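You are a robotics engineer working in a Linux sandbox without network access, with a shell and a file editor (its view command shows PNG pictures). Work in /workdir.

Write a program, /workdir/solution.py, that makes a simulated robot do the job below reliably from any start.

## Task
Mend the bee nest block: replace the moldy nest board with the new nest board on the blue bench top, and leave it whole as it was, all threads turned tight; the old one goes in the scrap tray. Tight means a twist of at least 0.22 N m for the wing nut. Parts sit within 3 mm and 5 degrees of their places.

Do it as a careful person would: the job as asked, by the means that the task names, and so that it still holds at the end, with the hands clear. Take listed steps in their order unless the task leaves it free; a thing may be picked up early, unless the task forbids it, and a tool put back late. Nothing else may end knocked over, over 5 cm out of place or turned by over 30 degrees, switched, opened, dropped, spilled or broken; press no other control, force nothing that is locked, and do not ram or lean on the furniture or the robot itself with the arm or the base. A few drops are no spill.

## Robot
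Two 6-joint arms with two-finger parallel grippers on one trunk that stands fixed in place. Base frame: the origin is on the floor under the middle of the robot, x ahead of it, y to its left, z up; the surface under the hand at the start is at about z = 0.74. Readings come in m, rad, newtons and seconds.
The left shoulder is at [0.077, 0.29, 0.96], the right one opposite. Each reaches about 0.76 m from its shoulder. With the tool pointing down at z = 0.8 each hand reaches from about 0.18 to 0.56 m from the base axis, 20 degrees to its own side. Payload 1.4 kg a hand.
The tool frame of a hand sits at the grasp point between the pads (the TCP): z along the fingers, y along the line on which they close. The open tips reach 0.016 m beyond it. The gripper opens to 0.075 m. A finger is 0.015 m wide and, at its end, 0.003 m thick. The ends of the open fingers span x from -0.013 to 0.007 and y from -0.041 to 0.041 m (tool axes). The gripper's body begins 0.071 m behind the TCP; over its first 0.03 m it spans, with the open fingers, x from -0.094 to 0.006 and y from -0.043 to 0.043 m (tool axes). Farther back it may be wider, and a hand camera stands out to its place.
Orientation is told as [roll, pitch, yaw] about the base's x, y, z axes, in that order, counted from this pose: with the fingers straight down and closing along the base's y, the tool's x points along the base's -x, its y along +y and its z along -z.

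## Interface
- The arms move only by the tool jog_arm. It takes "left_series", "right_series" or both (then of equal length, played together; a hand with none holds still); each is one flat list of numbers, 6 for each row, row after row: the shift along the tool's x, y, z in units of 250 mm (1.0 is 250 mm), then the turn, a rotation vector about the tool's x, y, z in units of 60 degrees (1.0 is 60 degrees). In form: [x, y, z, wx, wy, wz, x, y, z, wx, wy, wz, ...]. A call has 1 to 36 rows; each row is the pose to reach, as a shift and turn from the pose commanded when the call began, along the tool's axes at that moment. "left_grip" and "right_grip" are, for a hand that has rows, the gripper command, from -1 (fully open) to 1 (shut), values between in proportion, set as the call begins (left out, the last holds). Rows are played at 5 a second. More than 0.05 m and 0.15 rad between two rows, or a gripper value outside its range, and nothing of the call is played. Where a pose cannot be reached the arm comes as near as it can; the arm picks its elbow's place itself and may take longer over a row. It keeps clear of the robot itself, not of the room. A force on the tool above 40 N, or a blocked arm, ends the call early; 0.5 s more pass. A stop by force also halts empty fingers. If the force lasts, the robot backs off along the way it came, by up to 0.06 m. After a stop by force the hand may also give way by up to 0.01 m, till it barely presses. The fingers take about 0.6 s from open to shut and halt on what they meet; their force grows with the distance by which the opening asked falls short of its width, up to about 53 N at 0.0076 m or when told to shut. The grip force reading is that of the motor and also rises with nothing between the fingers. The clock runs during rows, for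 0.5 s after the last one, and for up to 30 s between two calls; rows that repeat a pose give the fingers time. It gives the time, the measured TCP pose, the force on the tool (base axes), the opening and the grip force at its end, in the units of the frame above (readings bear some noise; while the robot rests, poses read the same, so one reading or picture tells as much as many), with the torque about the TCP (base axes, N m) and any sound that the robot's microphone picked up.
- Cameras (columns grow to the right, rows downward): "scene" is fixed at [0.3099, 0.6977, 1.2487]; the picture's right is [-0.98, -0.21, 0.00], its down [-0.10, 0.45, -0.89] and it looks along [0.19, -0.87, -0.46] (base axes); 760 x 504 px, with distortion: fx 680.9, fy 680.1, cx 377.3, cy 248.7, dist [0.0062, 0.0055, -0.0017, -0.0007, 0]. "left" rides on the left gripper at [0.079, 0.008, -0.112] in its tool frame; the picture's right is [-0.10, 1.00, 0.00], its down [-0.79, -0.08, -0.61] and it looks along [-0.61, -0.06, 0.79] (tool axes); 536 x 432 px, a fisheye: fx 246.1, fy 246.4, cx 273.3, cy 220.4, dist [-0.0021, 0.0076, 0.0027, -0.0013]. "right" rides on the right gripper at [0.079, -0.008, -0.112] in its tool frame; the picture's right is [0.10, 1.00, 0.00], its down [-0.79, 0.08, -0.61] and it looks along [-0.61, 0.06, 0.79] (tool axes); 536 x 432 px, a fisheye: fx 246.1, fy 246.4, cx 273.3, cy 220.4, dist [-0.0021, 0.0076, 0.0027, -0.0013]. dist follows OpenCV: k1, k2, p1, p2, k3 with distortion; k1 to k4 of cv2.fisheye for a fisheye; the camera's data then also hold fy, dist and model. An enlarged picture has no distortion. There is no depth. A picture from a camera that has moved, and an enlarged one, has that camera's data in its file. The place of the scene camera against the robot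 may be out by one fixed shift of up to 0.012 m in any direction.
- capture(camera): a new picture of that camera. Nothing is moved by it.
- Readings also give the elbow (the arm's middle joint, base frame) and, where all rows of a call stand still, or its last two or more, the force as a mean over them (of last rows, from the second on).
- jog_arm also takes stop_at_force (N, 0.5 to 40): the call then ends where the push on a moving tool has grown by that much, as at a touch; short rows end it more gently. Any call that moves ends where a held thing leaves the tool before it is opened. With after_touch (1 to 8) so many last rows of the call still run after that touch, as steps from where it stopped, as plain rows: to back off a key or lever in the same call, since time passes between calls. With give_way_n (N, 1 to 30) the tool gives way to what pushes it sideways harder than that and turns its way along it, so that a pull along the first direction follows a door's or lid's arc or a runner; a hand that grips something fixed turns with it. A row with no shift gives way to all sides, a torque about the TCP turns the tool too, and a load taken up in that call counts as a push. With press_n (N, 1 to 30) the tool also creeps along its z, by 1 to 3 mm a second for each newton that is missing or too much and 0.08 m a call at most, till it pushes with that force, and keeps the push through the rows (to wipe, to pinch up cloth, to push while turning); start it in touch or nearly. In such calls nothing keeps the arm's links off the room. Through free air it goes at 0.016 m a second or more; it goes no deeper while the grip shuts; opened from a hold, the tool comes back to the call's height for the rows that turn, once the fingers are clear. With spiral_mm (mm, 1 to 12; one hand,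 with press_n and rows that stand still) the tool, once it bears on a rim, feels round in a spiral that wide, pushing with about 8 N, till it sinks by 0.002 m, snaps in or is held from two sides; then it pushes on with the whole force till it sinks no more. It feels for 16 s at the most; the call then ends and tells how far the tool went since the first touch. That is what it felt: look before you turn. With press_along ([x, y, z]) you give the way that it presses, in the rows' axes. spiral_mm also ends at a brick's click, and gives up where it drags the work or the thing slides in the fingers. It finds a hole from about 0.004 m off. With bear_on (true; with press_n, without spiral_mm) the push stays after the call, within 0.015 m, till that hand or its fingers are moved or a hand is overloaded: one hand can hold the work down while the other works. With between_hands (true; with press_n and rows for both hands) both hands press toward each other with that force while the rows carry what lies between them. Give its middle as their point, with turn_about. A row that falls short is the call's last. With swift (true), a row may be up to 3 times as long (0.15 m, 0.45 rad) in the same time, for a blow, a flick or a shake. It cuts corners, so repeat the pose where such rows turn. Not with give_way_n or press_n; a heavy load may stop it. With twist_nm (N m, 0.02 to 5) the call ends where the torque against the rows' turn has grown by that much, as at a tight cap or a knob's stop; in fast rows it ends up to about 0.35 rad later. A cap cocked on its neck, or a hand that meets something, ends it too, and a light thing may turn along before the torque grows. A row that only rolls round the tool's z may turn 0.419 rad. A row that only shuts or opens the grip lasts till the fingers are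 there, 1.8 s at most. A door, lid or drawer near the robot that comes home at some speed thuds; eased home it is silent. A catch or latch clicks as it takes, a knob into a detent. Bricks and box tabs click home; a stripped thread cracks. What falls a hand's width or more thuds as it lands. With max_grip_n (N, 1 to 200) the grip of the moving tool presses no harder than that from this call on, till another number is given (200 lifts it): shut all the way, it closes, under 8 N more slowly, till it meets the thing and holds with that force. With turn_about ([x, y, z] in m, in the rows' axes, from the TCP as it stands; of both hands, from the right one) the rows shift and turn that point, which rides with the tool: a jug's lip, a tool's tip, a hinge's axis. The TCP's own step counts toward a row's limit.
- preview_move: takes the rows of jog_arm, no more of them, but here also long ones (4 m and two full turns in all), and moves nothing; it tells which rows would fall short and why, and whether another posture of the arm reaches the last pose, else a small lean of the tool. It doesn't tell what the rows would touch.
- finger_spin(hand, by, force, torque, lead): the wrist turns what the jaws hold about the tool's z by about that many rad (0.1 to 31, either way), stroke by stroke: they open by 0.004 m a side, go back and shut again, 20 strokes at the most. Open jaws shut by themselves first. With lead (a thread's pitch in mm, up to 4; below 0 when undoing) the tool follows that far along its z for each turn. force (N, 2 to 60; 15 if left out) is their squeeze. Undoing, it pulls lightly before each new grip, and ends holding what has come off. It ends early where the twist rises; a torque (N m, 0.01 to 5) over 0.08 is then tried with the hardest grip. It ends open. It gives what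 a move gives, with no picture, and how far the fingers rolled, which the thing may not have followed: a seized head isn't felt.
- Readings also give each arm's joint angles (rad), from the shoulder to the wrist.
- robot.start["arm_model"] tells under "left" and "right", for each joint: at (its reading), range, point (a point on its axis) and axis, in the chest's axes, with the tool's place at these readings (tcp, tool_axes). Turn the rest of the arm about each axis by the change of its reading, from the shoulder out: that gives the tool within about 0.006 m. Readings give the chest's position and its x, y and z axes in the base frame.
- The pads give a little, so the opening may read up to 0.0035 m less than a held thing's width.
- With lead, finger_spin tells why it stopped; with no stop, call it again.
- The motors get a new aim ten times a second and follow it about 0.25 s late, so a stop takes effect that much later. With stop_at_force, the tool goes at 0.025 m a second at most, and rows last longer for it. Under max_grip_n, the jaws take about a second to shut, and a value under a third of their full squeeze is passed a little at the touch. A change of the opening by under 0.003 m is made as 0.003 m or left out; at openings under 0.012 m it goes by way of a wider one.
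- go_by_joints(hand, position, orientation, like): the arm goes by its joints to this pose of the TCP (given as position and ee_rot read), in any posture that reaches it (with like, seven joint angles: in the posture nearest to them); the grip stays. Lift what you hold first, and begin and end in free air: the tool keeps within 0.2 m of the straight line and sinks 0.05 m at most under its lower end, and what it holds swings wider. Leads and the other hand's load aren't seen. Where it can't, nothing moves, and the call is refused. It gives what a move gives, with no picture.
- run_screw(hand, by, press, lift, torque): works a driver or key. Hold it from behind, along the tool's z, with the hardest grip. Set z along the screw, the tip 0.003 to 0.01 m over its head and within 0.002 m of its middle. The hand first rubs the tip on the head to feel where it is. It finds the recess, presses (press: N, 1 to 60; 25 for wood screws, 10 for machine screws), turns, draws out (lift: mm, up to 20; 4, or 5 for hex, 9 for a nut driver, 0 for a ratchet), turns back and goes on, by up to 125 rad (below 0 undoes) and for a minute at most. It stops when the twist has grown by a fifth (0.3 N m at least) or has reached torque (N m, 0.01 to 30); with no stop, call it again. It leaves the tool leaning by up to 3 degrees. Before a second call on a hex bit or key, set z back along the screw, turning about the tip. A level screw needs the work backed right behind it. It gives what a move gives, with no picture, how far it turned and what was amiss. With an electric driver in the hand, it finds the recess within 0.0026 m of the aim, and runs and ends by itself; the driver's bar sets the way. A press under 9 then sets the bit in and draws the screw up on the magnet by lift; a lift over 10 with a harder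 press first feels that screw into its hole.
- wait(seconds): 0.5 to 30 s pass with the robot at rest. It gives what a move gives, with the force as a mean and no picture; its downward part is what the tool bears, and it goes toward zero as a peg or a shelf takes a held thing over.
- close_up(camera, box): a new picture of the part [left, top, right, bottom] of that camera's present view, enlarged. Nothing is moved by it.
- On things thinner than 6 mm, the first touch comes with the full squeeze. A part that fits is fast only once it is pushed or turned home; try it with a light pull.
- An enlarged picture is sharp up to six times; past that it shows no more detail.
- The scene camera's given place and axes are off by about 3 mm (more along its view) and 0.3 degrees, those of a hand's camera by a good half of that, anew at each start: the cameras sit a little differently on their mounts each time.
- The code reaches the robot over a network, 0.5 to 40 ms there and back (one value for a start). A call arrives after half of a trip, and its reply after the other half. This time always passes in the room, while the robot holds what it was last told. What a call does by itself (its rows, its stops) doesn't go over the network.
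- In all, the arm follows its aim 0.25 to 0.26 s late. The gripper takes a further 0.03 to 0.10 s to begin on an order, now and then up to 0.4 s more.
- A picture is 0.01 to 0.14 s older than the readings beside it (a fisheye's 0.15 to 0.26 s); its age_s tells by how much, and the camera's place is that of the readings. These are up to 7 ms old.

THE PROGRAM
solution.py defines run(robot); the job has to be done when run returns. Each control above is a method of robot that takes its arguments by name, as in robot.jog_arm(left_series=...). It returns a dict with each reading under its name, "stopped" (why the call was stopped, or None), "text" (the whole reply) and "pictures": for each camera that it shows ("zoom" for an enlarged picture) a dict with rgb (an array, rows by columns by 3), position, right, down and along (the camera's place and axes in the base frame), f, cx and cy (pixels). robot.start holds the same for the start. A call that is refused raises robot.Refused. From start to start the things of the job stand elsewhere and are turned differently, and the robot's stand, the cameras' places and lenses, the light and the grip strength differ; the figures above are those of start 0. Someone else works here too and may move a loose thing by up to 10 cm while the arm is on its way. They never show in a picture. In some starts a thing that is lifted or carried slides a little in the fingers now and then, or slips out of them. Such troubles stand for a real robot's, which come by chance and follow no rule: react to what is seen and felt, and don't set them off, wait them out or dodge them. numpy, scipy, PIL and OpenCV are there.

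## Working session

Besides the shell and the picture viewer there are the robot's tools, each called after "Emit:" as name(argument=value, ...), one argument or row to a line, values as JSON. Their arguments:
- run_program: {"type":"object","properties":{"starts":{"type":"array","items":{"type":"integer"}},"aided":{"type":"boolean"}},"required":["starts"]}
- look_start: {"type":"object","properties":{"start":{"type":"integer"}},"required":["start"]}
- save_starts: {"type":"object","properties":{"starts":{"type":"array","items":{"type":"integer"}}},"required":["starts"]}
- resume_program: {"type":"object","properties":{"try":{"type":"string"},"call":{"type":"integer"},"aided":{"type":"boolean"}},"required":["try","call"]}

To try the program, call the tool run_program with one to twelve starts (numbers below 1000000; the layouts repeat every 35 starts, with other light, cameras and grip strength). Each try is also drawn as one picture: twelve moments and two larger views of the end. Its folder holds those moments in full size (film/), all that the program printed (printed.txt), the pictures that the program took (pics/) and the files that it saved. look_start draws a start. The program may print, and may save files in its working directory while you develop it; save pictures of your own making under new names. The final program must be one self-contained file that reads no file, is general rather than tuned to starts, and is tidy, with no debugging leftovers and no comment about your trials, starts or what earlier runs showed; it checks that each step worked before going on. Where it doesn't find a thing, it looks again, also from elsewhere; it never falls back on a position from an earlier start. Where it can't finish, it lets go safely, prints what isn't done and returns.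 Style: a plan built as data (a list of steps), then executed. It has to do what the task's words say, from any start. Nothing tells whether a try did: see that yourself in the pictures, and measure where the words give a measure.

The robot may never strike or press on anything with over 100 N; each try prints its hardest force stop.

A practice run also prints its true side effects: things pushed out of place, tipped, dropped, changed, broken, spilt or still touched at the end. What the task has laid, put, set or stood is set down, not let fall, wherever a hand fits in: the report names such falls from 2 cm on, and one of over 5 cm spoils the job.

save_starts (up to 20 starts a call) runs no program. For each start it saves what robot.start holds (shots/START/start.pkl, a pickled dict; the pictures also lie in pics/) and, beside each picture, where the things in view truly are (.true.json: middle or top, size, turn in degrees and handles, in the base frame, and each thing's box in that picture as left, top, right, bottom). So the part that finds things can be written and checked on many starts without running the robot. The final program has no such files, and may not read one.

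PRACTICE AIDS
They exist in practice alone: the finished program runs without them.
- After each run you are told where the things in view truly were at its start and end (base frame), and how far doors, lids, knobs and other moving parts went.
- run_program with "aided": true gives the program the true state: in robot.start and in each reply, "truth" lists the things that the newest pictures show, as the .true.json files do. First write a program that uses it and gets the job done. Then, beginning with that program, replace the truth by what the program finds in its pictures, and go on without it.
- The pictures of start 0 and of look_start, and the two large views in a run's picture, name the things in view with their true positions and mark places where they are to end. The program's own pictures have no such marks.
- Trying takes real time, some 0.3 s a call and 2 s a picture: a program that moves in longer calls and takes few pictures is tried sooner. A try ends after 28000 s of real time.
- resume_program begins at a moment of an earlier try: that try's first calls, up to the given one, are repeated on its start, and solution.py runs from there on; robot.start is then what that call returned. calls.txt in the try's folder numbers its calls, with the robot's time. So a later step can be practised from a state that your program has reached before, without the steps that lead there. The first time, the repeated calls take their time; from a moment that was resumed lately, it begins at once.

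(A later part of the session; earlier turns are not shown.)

View /workdir/dev/m0.png

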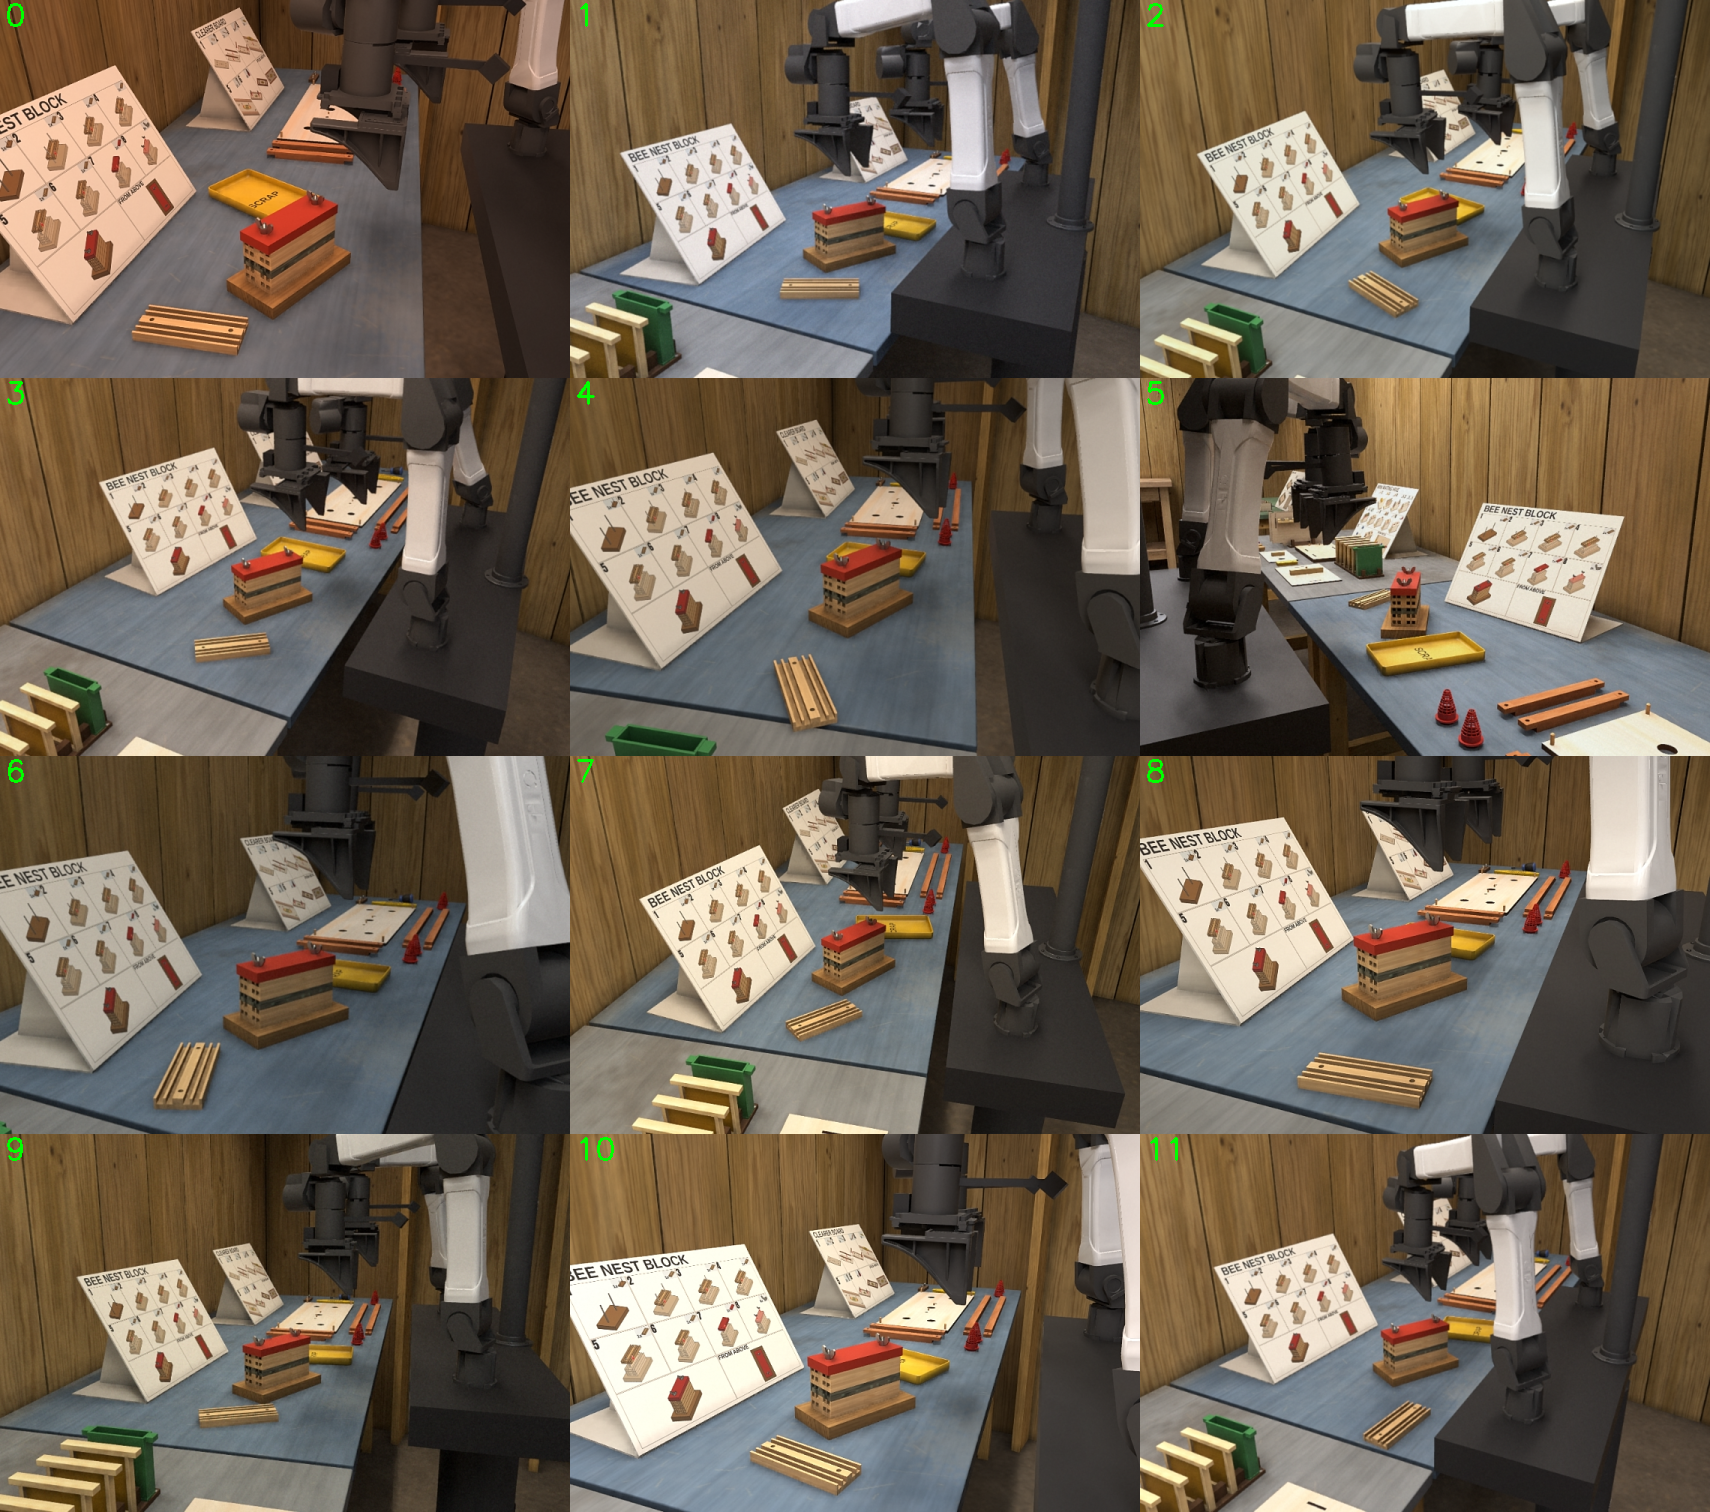

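View /workdir/dev/m12.png

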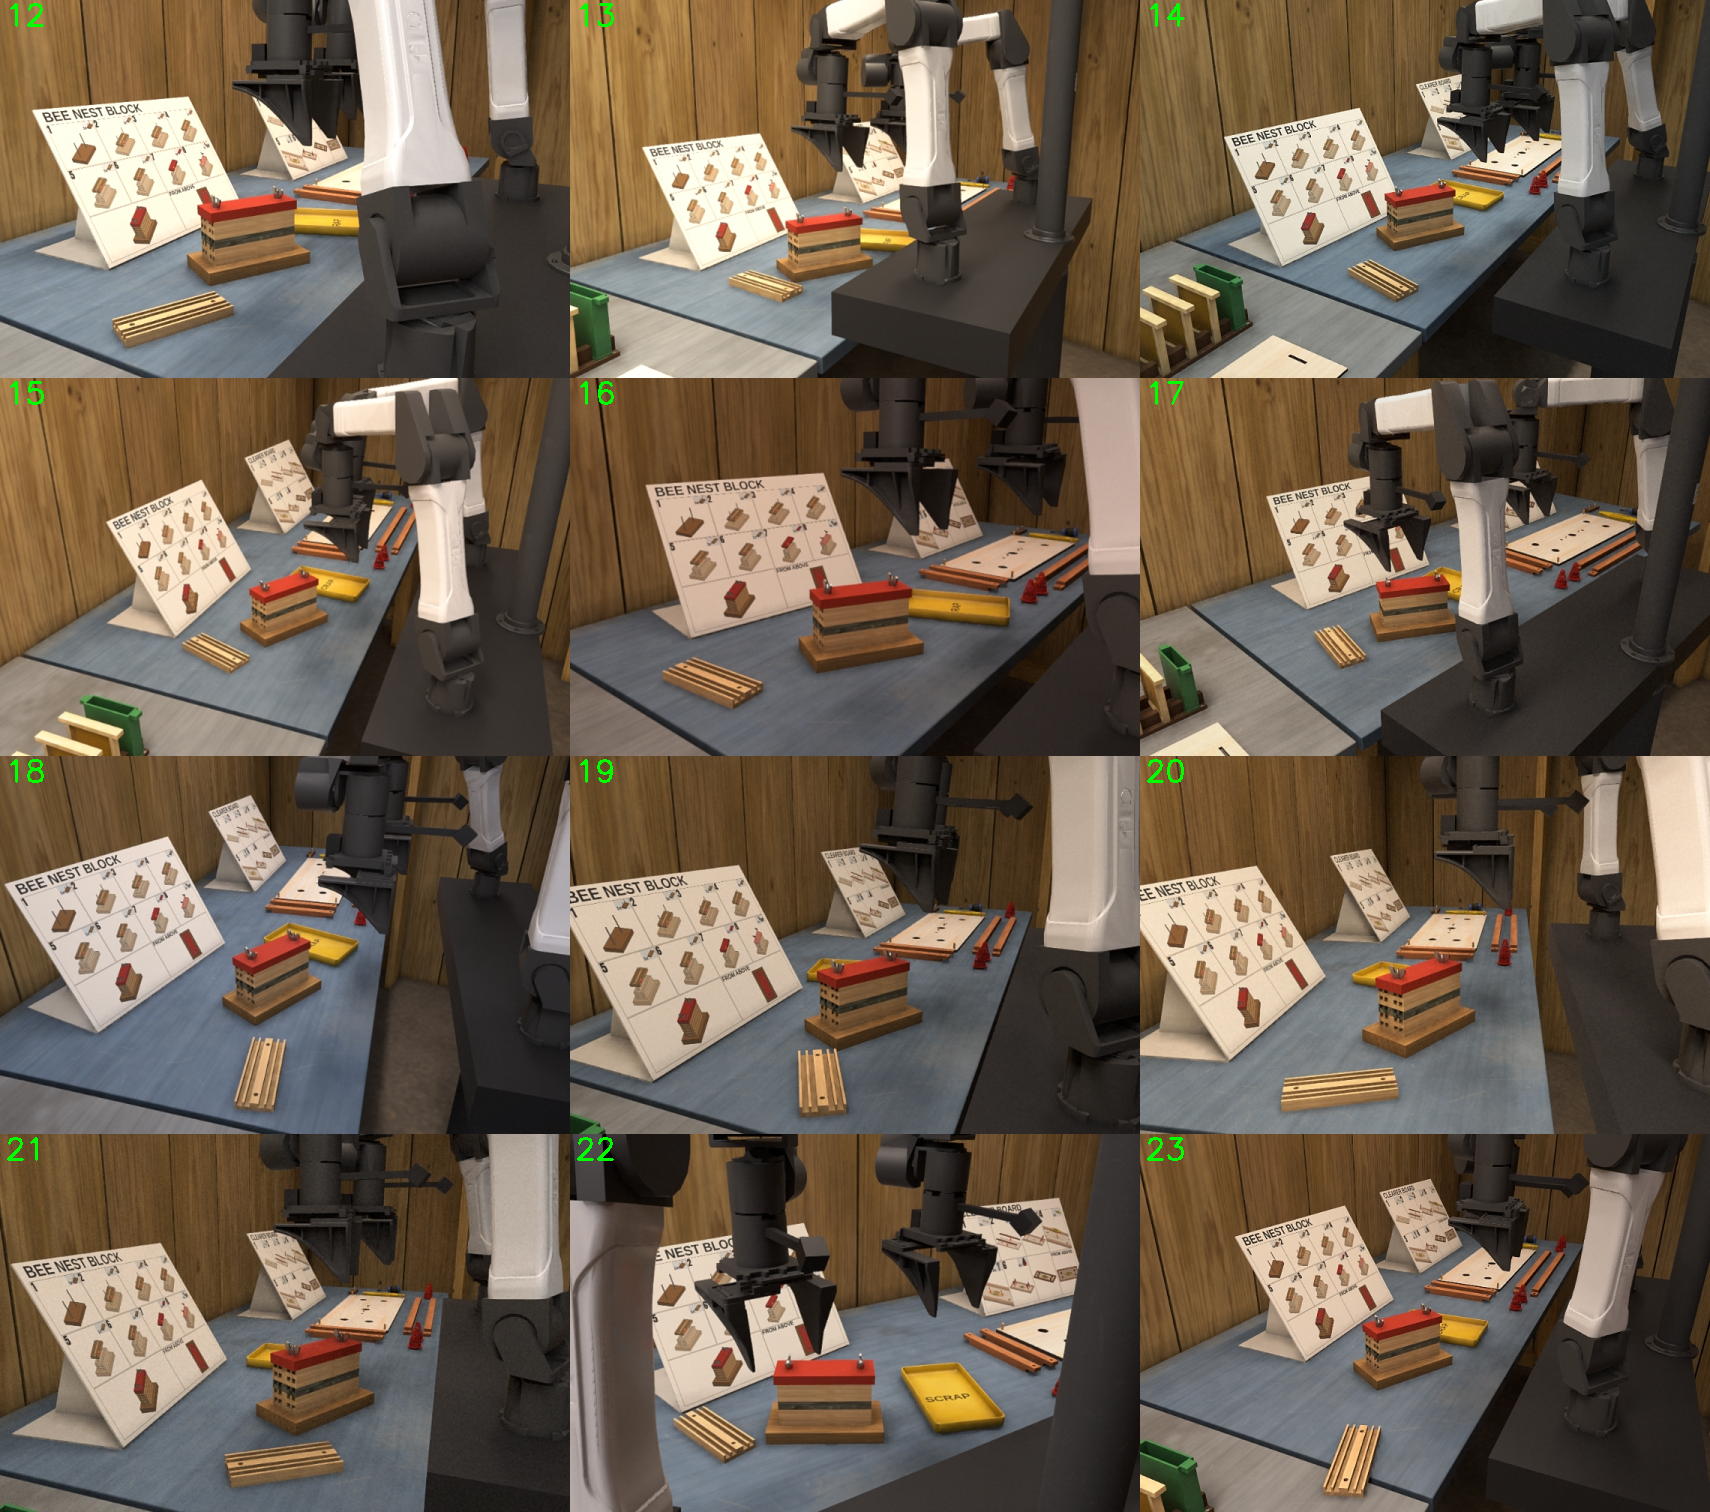

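View /workdir/dev/m24.png

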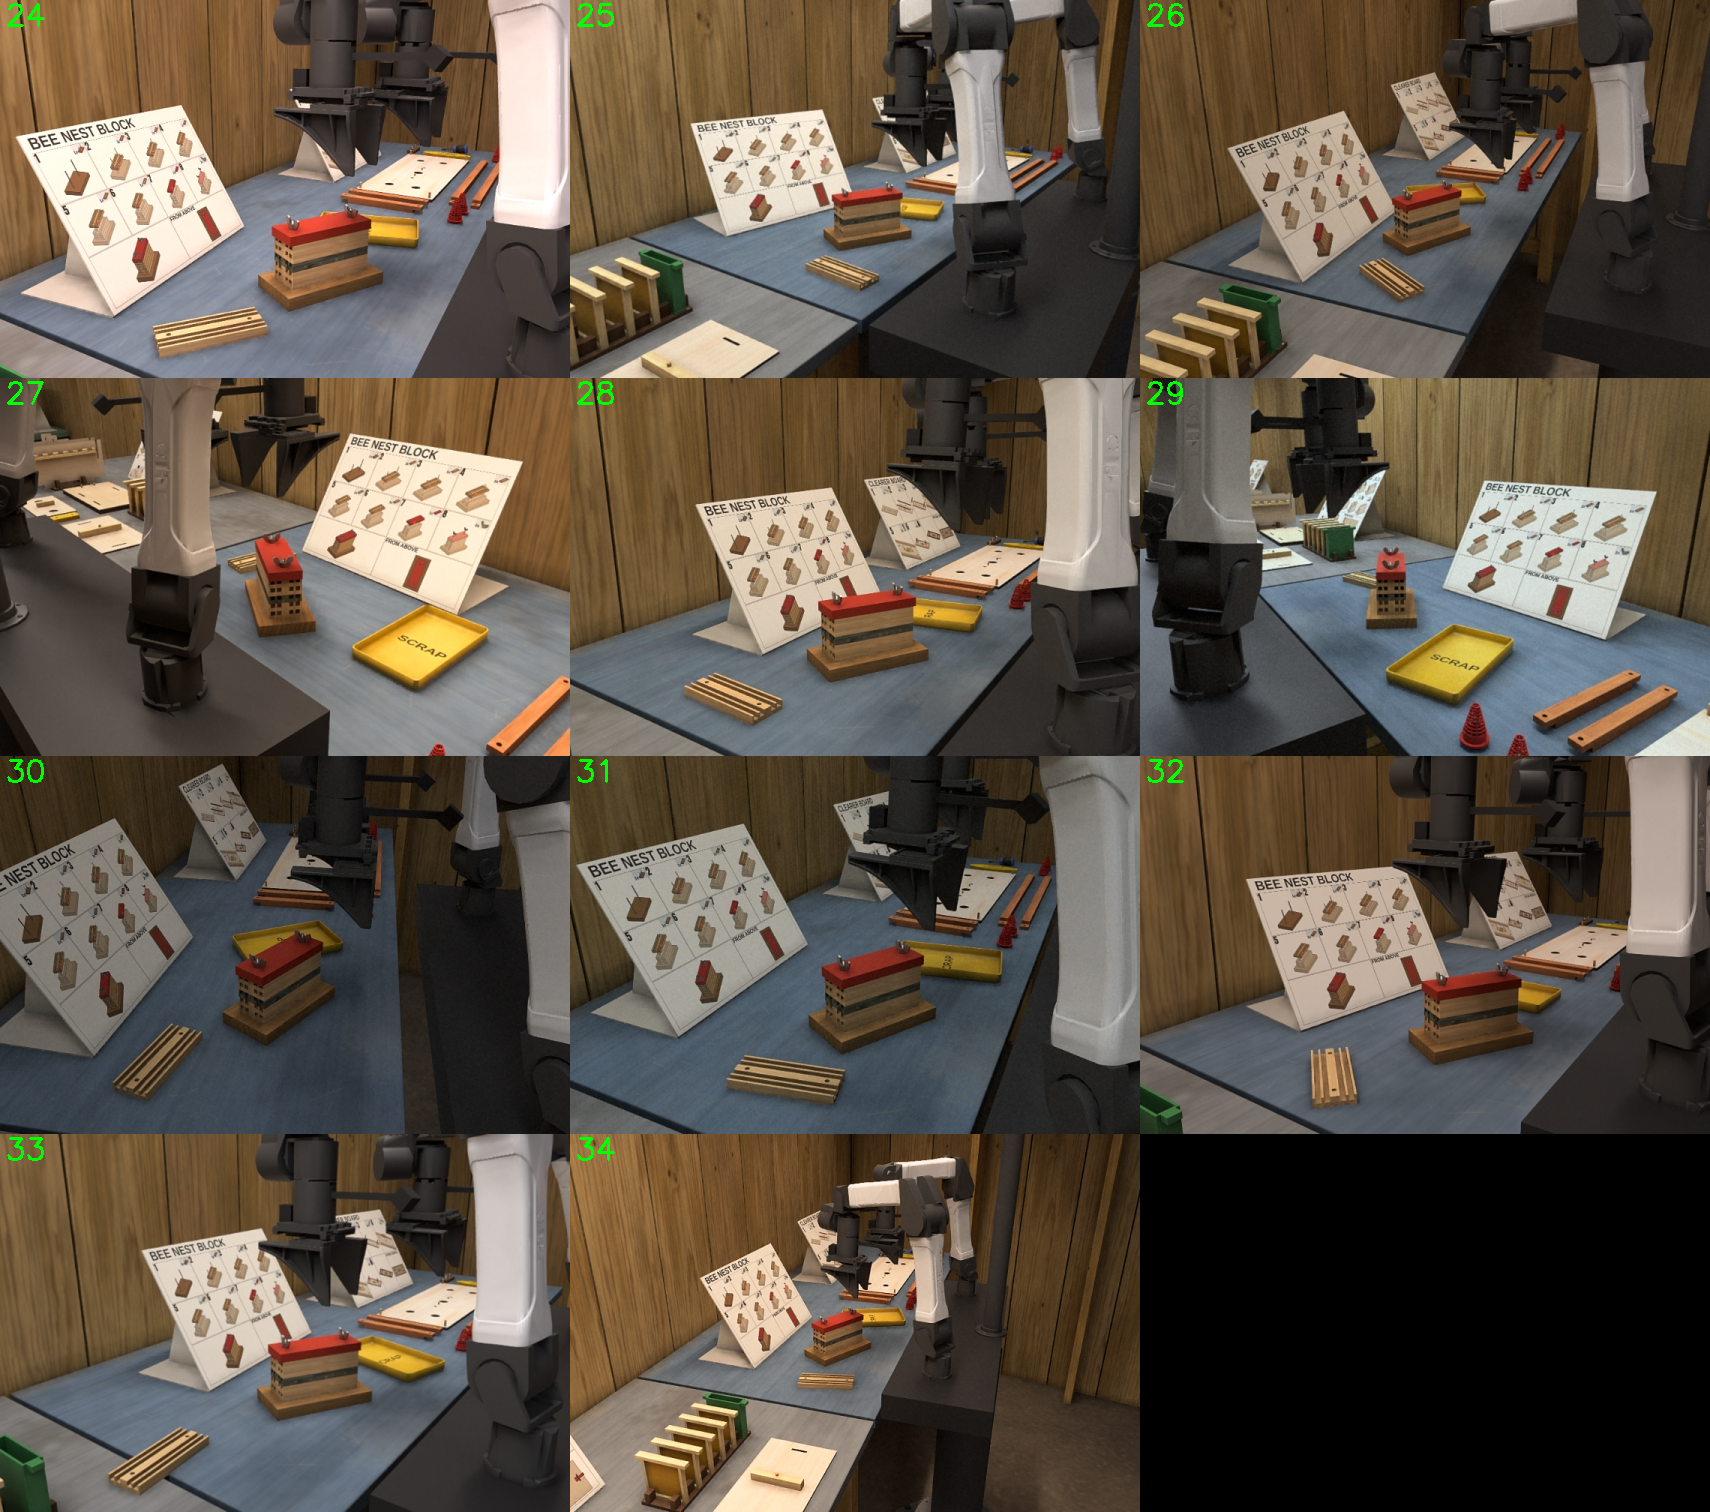

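```bash
cd /workdir; cat > solution.py <<'E'
import numpy as np, cv2
def run(robot):
    print([m for m in dir(robot) if not m.startswith('_')])
    for box in ([40,140,330,400],[290,230,450,400],[140,400,330,490],[130,150,260,260]):
        r=robot.close_up(camera='scene',box=box)
        p=r['pictures']['zoom']
        print(r['text'], {k:(v.shape if k=='rgb' else v) for k,v in p.items()})
    r=robot.close_up(camera='left',box=[200,150,340,290])
    p=r['pictures']['zoom']
    print(r['text'], {k:(v.shape if k=='rgb' else v) for k,v in p.items()})
    print(r.keys())
    print(robot.start['truth'])
E
```

```text
(no output)
```

Emit:
run_program(
  starts=[12],
  aided=true,
)

```text
start 12: the program ran to its end; ended at 0 s after 5 calls; force stops 0; side effects: none; picture: runs/004_start12/film.png
truly, at the start (base frame, m): nest board middle [0.455, -0.065, 0.769], turned -30.0 degrees; nest board middle [0.455, -0.065, 0.784], turned -30.0 degrees; nest board middle [0.429, 0.157, 0.747], turned 154.0 degrees; nest board middle [0.455, -0.065, 0.814], turned -30.0 degrees; nest board middle [0.455, -0.065, 0.829], turned -30.0 degrees; roof board middle [0.455, -0.065, 0.845], turned -30.0 degrees; wing nut middle [0.426, -0.115, 0.862], turned -30.0 degrees; wing nut middle [0.484, -0.015, 0.862], turned -30.0 degrees; moldy nest board middle [0.455, -0.065, 0.799], turned -30.0 degrees; scrap tray top [0.407, -0.334, 0.744], turned -70.0 degrees; scrap tray middle [0.407, -0.334, 0.751], turned -70.0 degrees; nest block foot middle [0.455, -0.065, 0.804], turned -30.0 degrees; escape cone middle [0.32, -0.5, 0.766], turned -90.0 degrees; escape cone middle [0.32, -0.57, 0.766], turned -90.0 degrees; short batten middle [0.507, -0.527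, 0.749], turned 0.0 degrees
truly, at the end (base frame, m): nest board middle [0.455, -0.065, 0.769], turned -30.0 degrees; nest board middle [0.455, -0.065, 0.784], turned -30.0 degrees; nest board middle [0.429, 0.157, 0.747], turned 154.0 degrees; nest board middle [0.455, -0.065, 0.814], turned -30.0 degrees; nest board middle [0.455, -0.065, 0.829], turned -30.0 degrees; roof board middle [0.455, -0.065, 0.845], turned -30.0 degrees; wing nut middle [0.426, -0.115, 0.862], turned -30.0 degrees; wing nut middle [0.484, -0.015, 0.862], turned -30.0 degrees; moldy nest board middle [0.455, -0.065, 0.799], turned -30.0 degrees; scrap tray top [0.407, -0.334, 0.744], turned -70.0 degrees; scrap tray middle [0.407, -0.334, 0.751], turned -70.0 degrees; nest block foot middle [0.455, -0.065, 0.804], turned -30.0 degrees; escape cone middle [0.32, -0.5, 0.766], turned -90.0 degrees; escape cone middle [0.32, -0.57, 0.766], turned -90.0 degrees; short batten middle [0.507, -0.527, 0.749], turned 0.0 degrees
mes; it has an f, cx and cy of its own {'position': array([0.1906, 0.0487, 1.1131]), 'right': array([ 1.039e-01,  9.946e-01, -9.000e-04]), 'down': array([ 0.7813, -0.0812,  0.6188]), 'along': array([ 0.6154, -0.0651, -0.7856]), 'f': 889.1, 'cx': 281.2, 'cy': 269.5, 'age_s': 0.188, 'rgb': (536, 536, 3)}
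dict_keys(['stopped', 'text', '3.61 times; it has an f, cx and cy of its own', 'truth', 'pictures'])
[{'name': 'nest board', 'centre': [0.455, -0.065, 0.769], 'size': [0.058, 0.15, 0.015], 'yaw': -30.0, 'tilt': 0, 'foot_top_z': [0.762, 0.777]}, {'name': 'nest board', 'centre': [0.455, -0.065, 0.784], 'size': [0.058, 0.15, 0.015], 'yaw': -30.0, 'tilt': 0, 'foot_top_z': [0.777, 0.792]}, {'name': 'nest board', 'centre': [0.429, 0.157, 0.747], 'size': [0.058, 0.15, 0.015], 'yaw': 154.0, 'tilt': 0, 'foot_top_z': [0.74, 0.755]}, {'name': 'nest board', 'centre': [0.455, -0.065, 0.814], 'size': [0.058, 0.15, 0.015], 'yaw': -30.0, 'tilt': 0, 'foot_top_z': [0.807, 0.822]}, {'name': 'nest board', 'centre': [0.455, -0.065, 0.829], 'size': [0.058, 0.15, 0.015], 'yaw': -30.0, 'tilt': 0, 'foot_top_z': [0.822, 0.837]}, {'name': 'roof board', 'centre': [0.455, -0.065, 0.845], 'size': [0.058, 0.16, 0.016], 'yaw': -30.0, 'tilt': 0, 'foot_top_z': [0.837, 0.853]}, {'name': 'wing nut', 'centre': [0.426, -0.115, 0.862], 'size': [0.034, 0.013, 0.019], 'yaw': -30.0, 'tilt': 0, 'foot_top_z': [0.853, 0.872]}, {'name': 'wing nut', 'centre': [0.484, -0.015, 0.862], 'size': [0.034, 0.013, 0.019], 'yaw': -30.0, 'tilt': 0, 'foot_top_z': [0.853, 0.872]}, {'name': 'moldy nest board', 'centre': [0.455, -0.065, 0.799], 'size': [0.058, 0.15, 0.015], 'yaw': -30.0, 'tilt': 0, 'foot_top_z': [0.792, 0.807]}, {'name': 'scrap tray', 'top': [0.407, -0.334, 0.744], 'size': [0.119, 0.209], 'yaw': -70.0}, {'name': 'scrap tray', 'centre': [0.407, -0.334, 0.751], 'size': [0.125, 0.215, 0.022], 'yaw': -70.0, 'tilt': 0, 'foot_top_z': [0.74, 0.762]}, {'name': 'nest block foot', 'centre': [0.455, -0.065, 0.804], 'size': [0.1, 0.19, 0.129], 'yaw': -30.0, 'tilt': 0, 'foot_top_z': [0.74, 0.869]}, {'name': 'escape cone', 'centre':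 [0.32, -0.5, 0.766], 'size': [0.036, 0.036, 0.052], 'yaw': -90.0, 'tilt': 0, 'foot_top_z': [0.74, 0.792]}, {'name': 'escape cone', 'centre': [0.32, -0.57, 0.766], 'size': [0.036, 0.036, 0.052], 'yaw': -90.0, 'tilt': 0, 'foot_top_z': [0.74, 0.792]}, {'name': 'short batten', 'centre': [0.507, -0.527, 0.749], 'size': [0.21, 0.02, 0.018], 'yaw': 0.0, 'tilt': 0, 'foot_top_z': [0.74, 0.758]}]
```

```bash
cd /workdir; ls -R runs/004_start12 | head -60; head -c 2500 runs/004_start12/printed.txt; cat runs/004_start12/calls.txt; cd runs/004_start12/pics; python3 -c "
import cv2,glob,numpy as np
fs=sorted(glob.glob('*zoom*.png'))
print(fs,[cv2.imread(f).shape for f in fs])
"
```

```text
runs/004_start12:
calls.txt
film
film.png
pics
printed.txt
solution.py

runs/004_start12/film:
00_0s.png
01_0s.png
02_0s.png
03_0s.png
04_0s.png
05_0s.png
06_0s.png
07_0s.png
08_0s.png
09_0s.png
10_0s.png
11_0s.png

runs/004_start12/pics:
000_left.json
000_left.png
000_right.json
000_right.png
000_scene.json
000_scene.png
001_zoom.json
001_zoom.png
002_zoom.json
002_zoom.png
003_zoom.json
003_zoom.png
004_zoom.json
004_zoom.png
005_zoom.json
005_zoom.png
['Refused', 'start']
1.94 times; it has an f, cx and cy of its own {'position': array([-0.0082,  0.627 ,  1.0747]), 'right': array([-0.8685, -0.4957,  0.    ]), 'down': array([-0.1155,  0.2024, -0.9725]), 'along': array([ 0.4821, -0.8446, -0.233 ]), 'f': 1319.9, 'cx': 751.7, 'cy': 210.7, 'age_s': 0.084, 'rgb': (505, 760, 3)}
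2.96 times; it has an f, cx and cy of its own {'position': array([-0.0082,  0.627 ,  1.0747]), 'right': array([-0.8685, -0.4957,  0.    ]), 'down': array([-0.1155,  0.2024, -0.9725]), 'along': array([ 0.4821, -0.8446, -0.233 ]), 'f': 2017.2, 'cx': 401.4, 'cy': 55.2, 'age_s': 0.104, 'rgb': (505, 760, 3)}
4.00 times; it has an f, cx and cy of its own {'position': array([-0.0082,  0.627 ,  1.0747]), 'right': array([-0.8685, -0.4957,  0.    ]), 'down': array([-0.1155,  0.2024, -0.9725]), 'along': array([ 0.4821, -0.8446, -0.233 ]), 'f': 2726.5, 'cx': 949.0, 'cy': -527.6, 'age_s': 0.09, 'rgb': (505, 760, 3)}
4.58 times; it has an f, cx and cy of its own {'position': array([-0.0082,  0.627 ,  1.0747]), 'right': array([-0.8685, -0.4957,  0.    ]), 'down': array([-0.1155,  0.2024, -0.9725]), 'along': array([ 0.4821, -0.8446, -0.233 ]), 'f': 3119.9, 'cx': 1213.9, 'cy': 452.1, 'age_s': 0.077, 'rgb': (505, 760, 3)}
3.61 times; it has an f, cx and cy of its own {'position': array([0.1906, 0.0487, 1.1131]), 'right': array([ 1.039e-01,  9.946e-01, -9.000e-04]), 'down': array([ 0.7813, -0.0812,  0.6188]), 'along': array([ 0.6154, -0.0651, -0.7856]), 'f': 889.1, 'cx': 281.2, 'cy': 269.5, 'age_s': 0.188, 'rgb': (536, 536, 3)}
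dict_keys(['stopped', 'text', '3.61 times; it has an f, cx and cy of its own', 'truth', 'pictures'])
[{'name': 'nest board', 'centre': [0.455, -0.065, 0.769], 'size': [0.058, 0.15, 0.015], 'yaw': -30.0, 'tilt': 0, 'foot_top_z': [0.762, 0.777]}, {'name': 'nest board', 'centre': [0.455, -0.065, 0.784], 'size': [0.058, 0.15, 0.015], 'yaw': -30.0, 'tilt': 0, 'foot_top_z': [0.777, 0.792]}, {'name': 'nest board', 'centre': [0.429, 0.157, 0.747], 'size': [0.058, 0.15, 0.015], 'yaw': 154.0, 'tilt': 0, 'foot_top_z': [0.74, 0.755]}, {'name': 'nest board', 'centre': [0.455, -0.065, 0.814], 'size': [0.058, 0.15, 0.015], 'yaw': -30.0, 'tilt': 0, 'foot_top_z': [0.807, 0.822]}, {'name': 'nest board', 'centre': [0.455, -0.065, 0.829], 'size': [0.058, 0.15, 0.015], 'yaw': -30.0, 'tilt': 0, 'foot_top_z': [0.822, 0.837]}, {'name': 'roof board', 'centre': [0.455, -0.065, 0.845], 'size': [0.058, 0.16, 0.016], 'yaw': -30.0, 'tilt': 0, 'foot_top_z': [0.1 0.0 s close_up
2 0.1 s close_up
3 0.1 s close_up
4 0.1 s close_up
5 0.1 s close_up
['001_zoom.png', '002_zoom.png', '003_zoom.png', '004_zoom.png', '005_zoom.png'] [(505, 760, 3), (505, 760, 3), (505, 760, 3), (505, 760, 3), (536, 536, 3)]
```

```bash
cd /workdir/runs/004_start12/pics; python3 -c "
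import cv2,glob,numpy as np
fs=sorted(glob.glob('*zoom*.png'))
I=[cv2.imread(f) for f in fs]
cv2.imwrite('/workdir/dev/v.png',np.vstack([np.hstack(I[:2]),np.hstack(I[2:4])]))
"
```

```text
(no output)
```

View /workdir/dev/v.png

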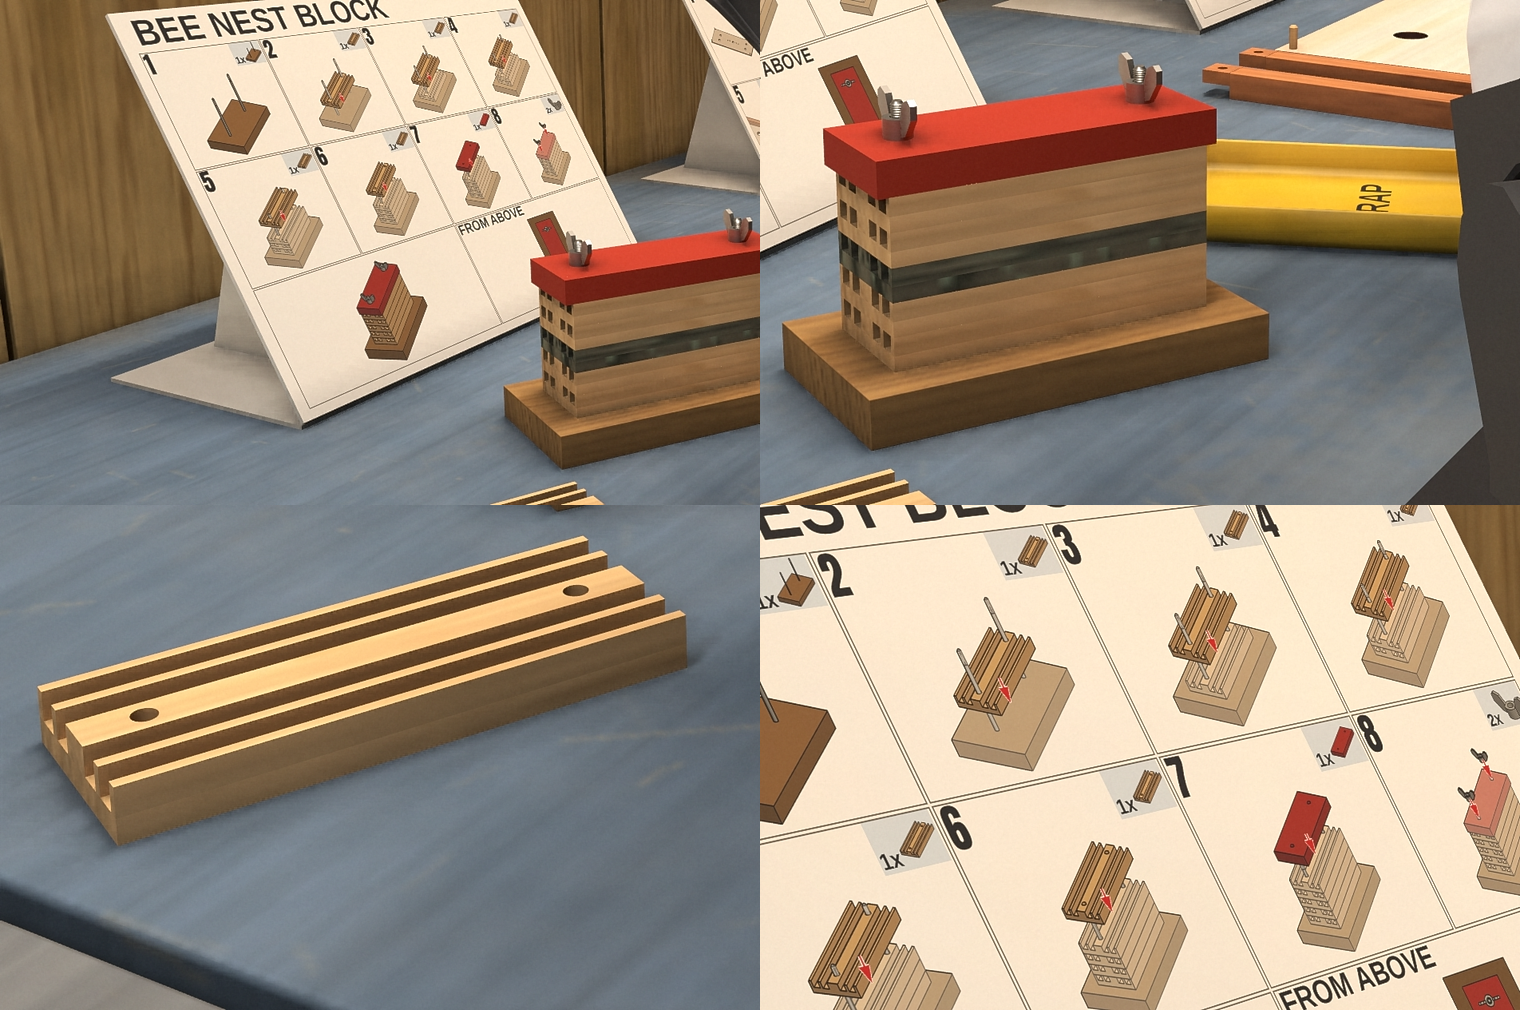

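View /workdir/runs/004_start12/pics/005_zoom.png

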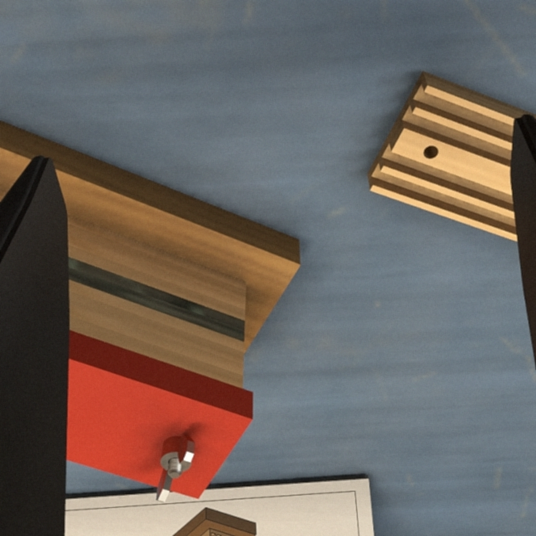

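```bash
cd /workdir; cat > dev/kin.py <<'E'
import numpy as np
from scipy.spatial.transform import Rotation as Rot
from scipy.optimize import least_squares
R0=np.diag([-1.,1,-1])
def rv(v): return Rot.from_rotvec(v).as_matrix()
class Kin:
    def __init__(s,start,side):
        m=start['arm_model'][side]; k=[0,1,3,4,5,6]
        s.at=np.array(m['at'])[k]; s.rng=np.array(m['range'])[k]
        s.pt=np.array(m['point'])[k]+start['chest position']; s.ax=np.array(m['axis'])[k]
        s.ax/=np.linalg.norm(s.ax,axis=1)[:,None]
        s.tcp=np.array(m['tcp'])+start['chest position']; s.R=Rot.from_matrix(np.array(m['tool_axes']).T).as_matrix()
    def fk(s,q):
        R=np.eye(3); t=np.zeros(3)
        for i in range(6):
            Ri=rv(s.ax[i]*(q[i]-s.at[i])); t=t+R@(s.pt[i]-Ri@s.pt[i]); R=R@Ri
        return R@s.tcp+t,R@s.R
    def ik(s,p,R,q0=None):
        def f(q):
            a,b=s.fk(q); return np.r_[a-p,0.2*Rot.from_matrix(b@R.T).as_rotvec()]
        q0=s.at if q0 is None else q0
        r=least_squares(f,np.clip(q0,s.rng[:,0]+1e-3,s.rng[:,1]-1e-3),bounds=(s.rng[:,0],s.rng[:,1]))
        return r.x,np.linalg.norm(r.fun)
def tool(yaw,lean=0): return rv([0,0,np.radians(yaw)])@rv([0,-np.radians(lean),0])@R0
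if __name__=='__main__':
    import pickle
    np.set_printoptions(precision=3,suppress=True,linewidth=200)
    st=pickle.load(open('shots/0/start.pkl','rb'))
    K={s:Kin(st,s) for s in('left','right')}
    k=K['left']; print(np.linalg.norm(np.diff(k.pt,axis=0),axis=1)); print(k.fk(np.array([0,0,np.pi/2,np.pi/2,np.pi/2,0])))
    for c in [(0.355,0.085),(0.405,-0.065),(0.405,-0.015),(0.405,0.035),(0.405,0.085),(0.455,-0.065),(0.455,-0.015),(0.455,0.035),(0.455,0.085),(0.455,0.135),(0.505,-0.065),(0.505,0.035),(0.505,0.085),(0.505,0.135)]:
        c=np.array(c); out=f'{c} '
        for sg in(-1,1):
            n=c+sg*np.array([0.029,0.0502])
            for s in K:
                d=np.hypot(n[0]-0.06,n[1]-(0.3 if s=='left' else -0.3)); out+=f' nut{sg} {s} {d:.3f}'
        for s,y in(('left',60),('left',-120),('right',60)):
            q0=K[s].at.copy(); q0[5]=np.radians(y)*(1 if s=='left' else -1)+0.5
            q,e=K[s].ik(np.r_[c,0.90],tool(y),q0); out+=f' | {s}{y} e={e*1000:.0f} j3={q[2]:.2f}'
        print(out)
    for z in (0.76,0.80,0.865,0.9,0.95,1.0):
        for r in np.arange(0.56,0.3,-0.002):
            q,e=k.ik(np.array([0.06+r-0.044,0.3,z]),tool(0))
            if e<1e-4: print(z,r,q);break
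E
python3 dev/kin.py
```

```text
[0.046 0.264 0.252 0.084 0.053]
(array([0.281, 0.3  , 1.044]), array([[-1., -0., -0.],
       [-0.,  1.,  0.],
       [ 0.,  0., -1.]]))
[0.355 0.085]  nut-1 left 0.376 nut-1 right 0.428 nut1 left 0.364 nut1 right 0.543 | left60 e=0 j3=1.69 | left-120 e=0 j3=1.64 | right60 e=17 j3=0.40
[ 0.405 -0.065]  nut-1 left 0.522 nut-1 right 0.366 nut1 left 0.489 nut1 right 0.470 | left60 e=0 j3=0.67 | left-120 e=10 j3=0.45 | right60 e=0 j3=1.06
[ 0.405 -0.015]  nut-1 left 0.483 nut-1 right 0.394 nut1 left 0.458 nut1 right 0.502 | left60 e=0 j3=1.04 | left-120 e=0 j3=0.85 | right60 e=0 j3=0.70
[0.405 0.035]  nut-1 left 0.446 nut-1 right 0.425 nut1 left 0.431 nut1 right 0.537 | left60 e=0 j3=1.27 | left-120 e=0 j3=1.18 | right60 e=14 j3=0.42
[0.405 0.085]  nut-1 left 0.413 nut-1 right 0.460 nut1 left 0.409 nut1 right 0.574 | left60 e=0 j3=1.43 | left-120 e=0 j3=1.41 | right60 e=36 j3=0.26
[ 0.455 -0.065]  nut-1 left 0.553 nut-1 right 0.410 nut1 left 0.528 nut1 right 0.511 | left60 e=17 j3=0.39 | left-120 e=28 j3=0.30 | right60 e=1 j3=0.54
[ 0.455 -0.015]  nut-1 left 0.517 nut-1 right 0.435 nut1 left 0.500 nut1 right 0.540 | left60 e=1 j3=0.53 | left-120 e=8 j3=0.47 | right60 e=16 j3=0.40
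[0.455 0.035]  nut-1 left 0.483 nut-1 right 0.464 nut1 left 0.475 nut1 right 0.573 | left60 e=0 j3=0.89 | left-120 e=0 j3=0.82 | right60 e=35 j3=0.26
[0.455 0.085]  nut-1 left 0.452 nut-1 right 0.496 nut1 left 0.455 nut1 right 0.608 | left60 e=0 j3=1.10 | left-120 e=0 j3=1.12 | right60 e=57 j3=0.24
[0.455 0.135]  nut-1 left 0.425 nut-1 right 0.531 nut1 left 0.439 nut1 right 0.644 | left60 e=0 j3=1.24 | left-120 e=0 j3=1.32 | right60 e=79 j3=0.24
[ 0.505 -0.065]  nut-1 left 0.588 nut-1 right 0.455 nut1 left 0.569 nut1 right 0.553 | left60 e=40 j3=0.24 | left-120 e=49 j3=0.24 | right60 e=24 j3=0.34
[0.505 0.035]  nut-1 left 0.522 nut-1 right 0.504 nut1 left 0.520 nut1 right 0.611 | left60 e=11 j3=0.44 | left-120 e=12 j3=0.43 | right60 e=59 j3=0.24
[0.505 0.085]  nut-1 left 0.493 nut-1 right 0.534 nut1 left 0.502 nut1 right 0.643 | left60 e=1 j3=0.54 | left-120 e=0 j3=0.64 | right60 e=79 j3=0.24
[0.505 0.135]  nut-1 left 0.468 nut-1 right 0.567 nut1 left 0.488 nut1 right 0.678 | left60 e=0 j3=0.78 | left-120 e=0 j3=0.95 | right60 e=100 j3=0.24
0.76 0.534 [-0.     1.44   0.348  1.354  1.571 -0.   ]
0.8 0.53 [-0.     1.403  0.264  1.474  1.571 -0.   ]
0.865 0.512 [-0.     1.173  0.467  1.502  1.571 -0.   ]
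0.9 0.496 [-0.     1.044  0.577  1.52   1.571 -0.   ]
0.95 0.45999999999999996 [-0.     0.818  0.794  1.529  1.571 -0.   ]
1.0 0.3979999999999999 [-0.     0.519  1.088  1.534  1.571 -0.   ]
```

```bash
cd /workdir; cat > dev/xlib.py <<'E'
import numpy as np, cv2, pickle
from scipy.spatial.transform import Rotation as Rot
np.set_printoptions(precision=4,suppress=True,linewidth=200)
R0=np.diag([-1.,1,-1])
def rv(v): return Rot.from_rotvec(v).as_matrix()
def lg(R): return Rot.from_matrix(R).as_rotvec()
def tool(yaw,lean=0): return rv([0,0,np.radians(yaw)])@rv([0,-np.radians(lean),0])@R0
class X:
    def __init__(s,robot):
        s.r=robot; s.s=dict(robot.start); s.log=[]
    def up(s,r,tag=''):
        s.s.update({k:v for k,v in r.items()}); s.log.append((tag,r)); return r
    def pose(s,h):
        return np.array(s.s[h+'_position']), Rot.from_euler('xyz',s.s[h+'_ee_rot']).as_matrix()@R0
    def show(s,h,tag=''):
        d=s.s; print(tag,'t',d['t'],'p',d[h+'_position'],'rot',np.degrees(d[h+'_ee_rot']).round(1),'F',d[h+'_force'],'T',d[h+'_wrist_torque'],'w',d[h+'_width'],d[h+'_gripper_force'],'q',d[h+'_joint angles'],'stop',d['stopped'])
    def rel(s,h,dp,dr=(0,0,0),step=0.03,astep=0.12,hold=0,**kw):
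        p,R=s.pose(h); a=R.T@np.array(dp,float); b=R.T@np.array(dr,float)
        n=int(min(36-hold,max(1,np.ceil(np.linalg.norm(a)/step),np.ceil(np.linalg.norm(b)/astep))))
        rows=[np.r_[a*k/n/0.25,b*k/n/np.radians(60)] for k in list(range(1,n+1))+[n]*hold]
        if 'grip' in kw: kw[h+'_grip']=kw.pop('grip')
        return s.up(s.r.jog_arm(**{h+'_series':[float(x) for x in np.concatenate(rows)]},**kw))
    def go(s,h,p,R,n=1,**kw):
        for i in range(n):
            p0,R1=s.pose(h); r=s.rel(h,np.array(p)-p0,lg(R@R1.T),**kw); s.show(h,'go')
        return r
    def cap(s,c): return s.up(s.r.capture(camera=c),'cap')
    def zoom(s,c,box): return s.up(s.r.close_up(camera=c,box=[int(b) for b in box]),'zoom')
    def truth(s,name): return [t for t in s.s['truth'] if t['name']==name and 'centre' in t]
    def zscene(s,p,w=60):
        c=s.r.start['pictures']['scene'] if 'scene' in s.r.start.get('pictures',{}) else s.cap('scene')['pictures']['scene']
        d=np.array(p)-c['position']; u=c['cx']+c['f']*d@c['right']/(d@c['along']); v=c['cy']+c['f']*d@c['down']/(d@c['along'])
        return s.zoom('scene',[u-w,v-w*.66,u+w,v+w*.66])
    def save(s): pickle.dump(s.log,open('log.pkl','wb'))
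E
cat > dev/e1.py <<'E'
def run(robot):
    x=X(robot); h='left'
    nuts=x.truth('wing nut'); n=np.array(nuts[1]['centre']); print(n)
    r=x.go(h,[n[0],n[1],0.93],tool(-30),3); print(r['text']); print(r.keys(), r['pictures'].keys())
    x.cap(h); x.zoom(h,[210,130,340,260]); x.zscene(n+[0,0,0.02])
    x.go(h,[n[0],n[1],0.895],tool(-30),3)
    x.cap(h); x.zoom(h,[210,130,340,260]); x.zscene(n+[0,0,0.02])
    x.save()
E
cat dev/xlib.py dev/e1.py > solution.py
```

```text
(no output)
```

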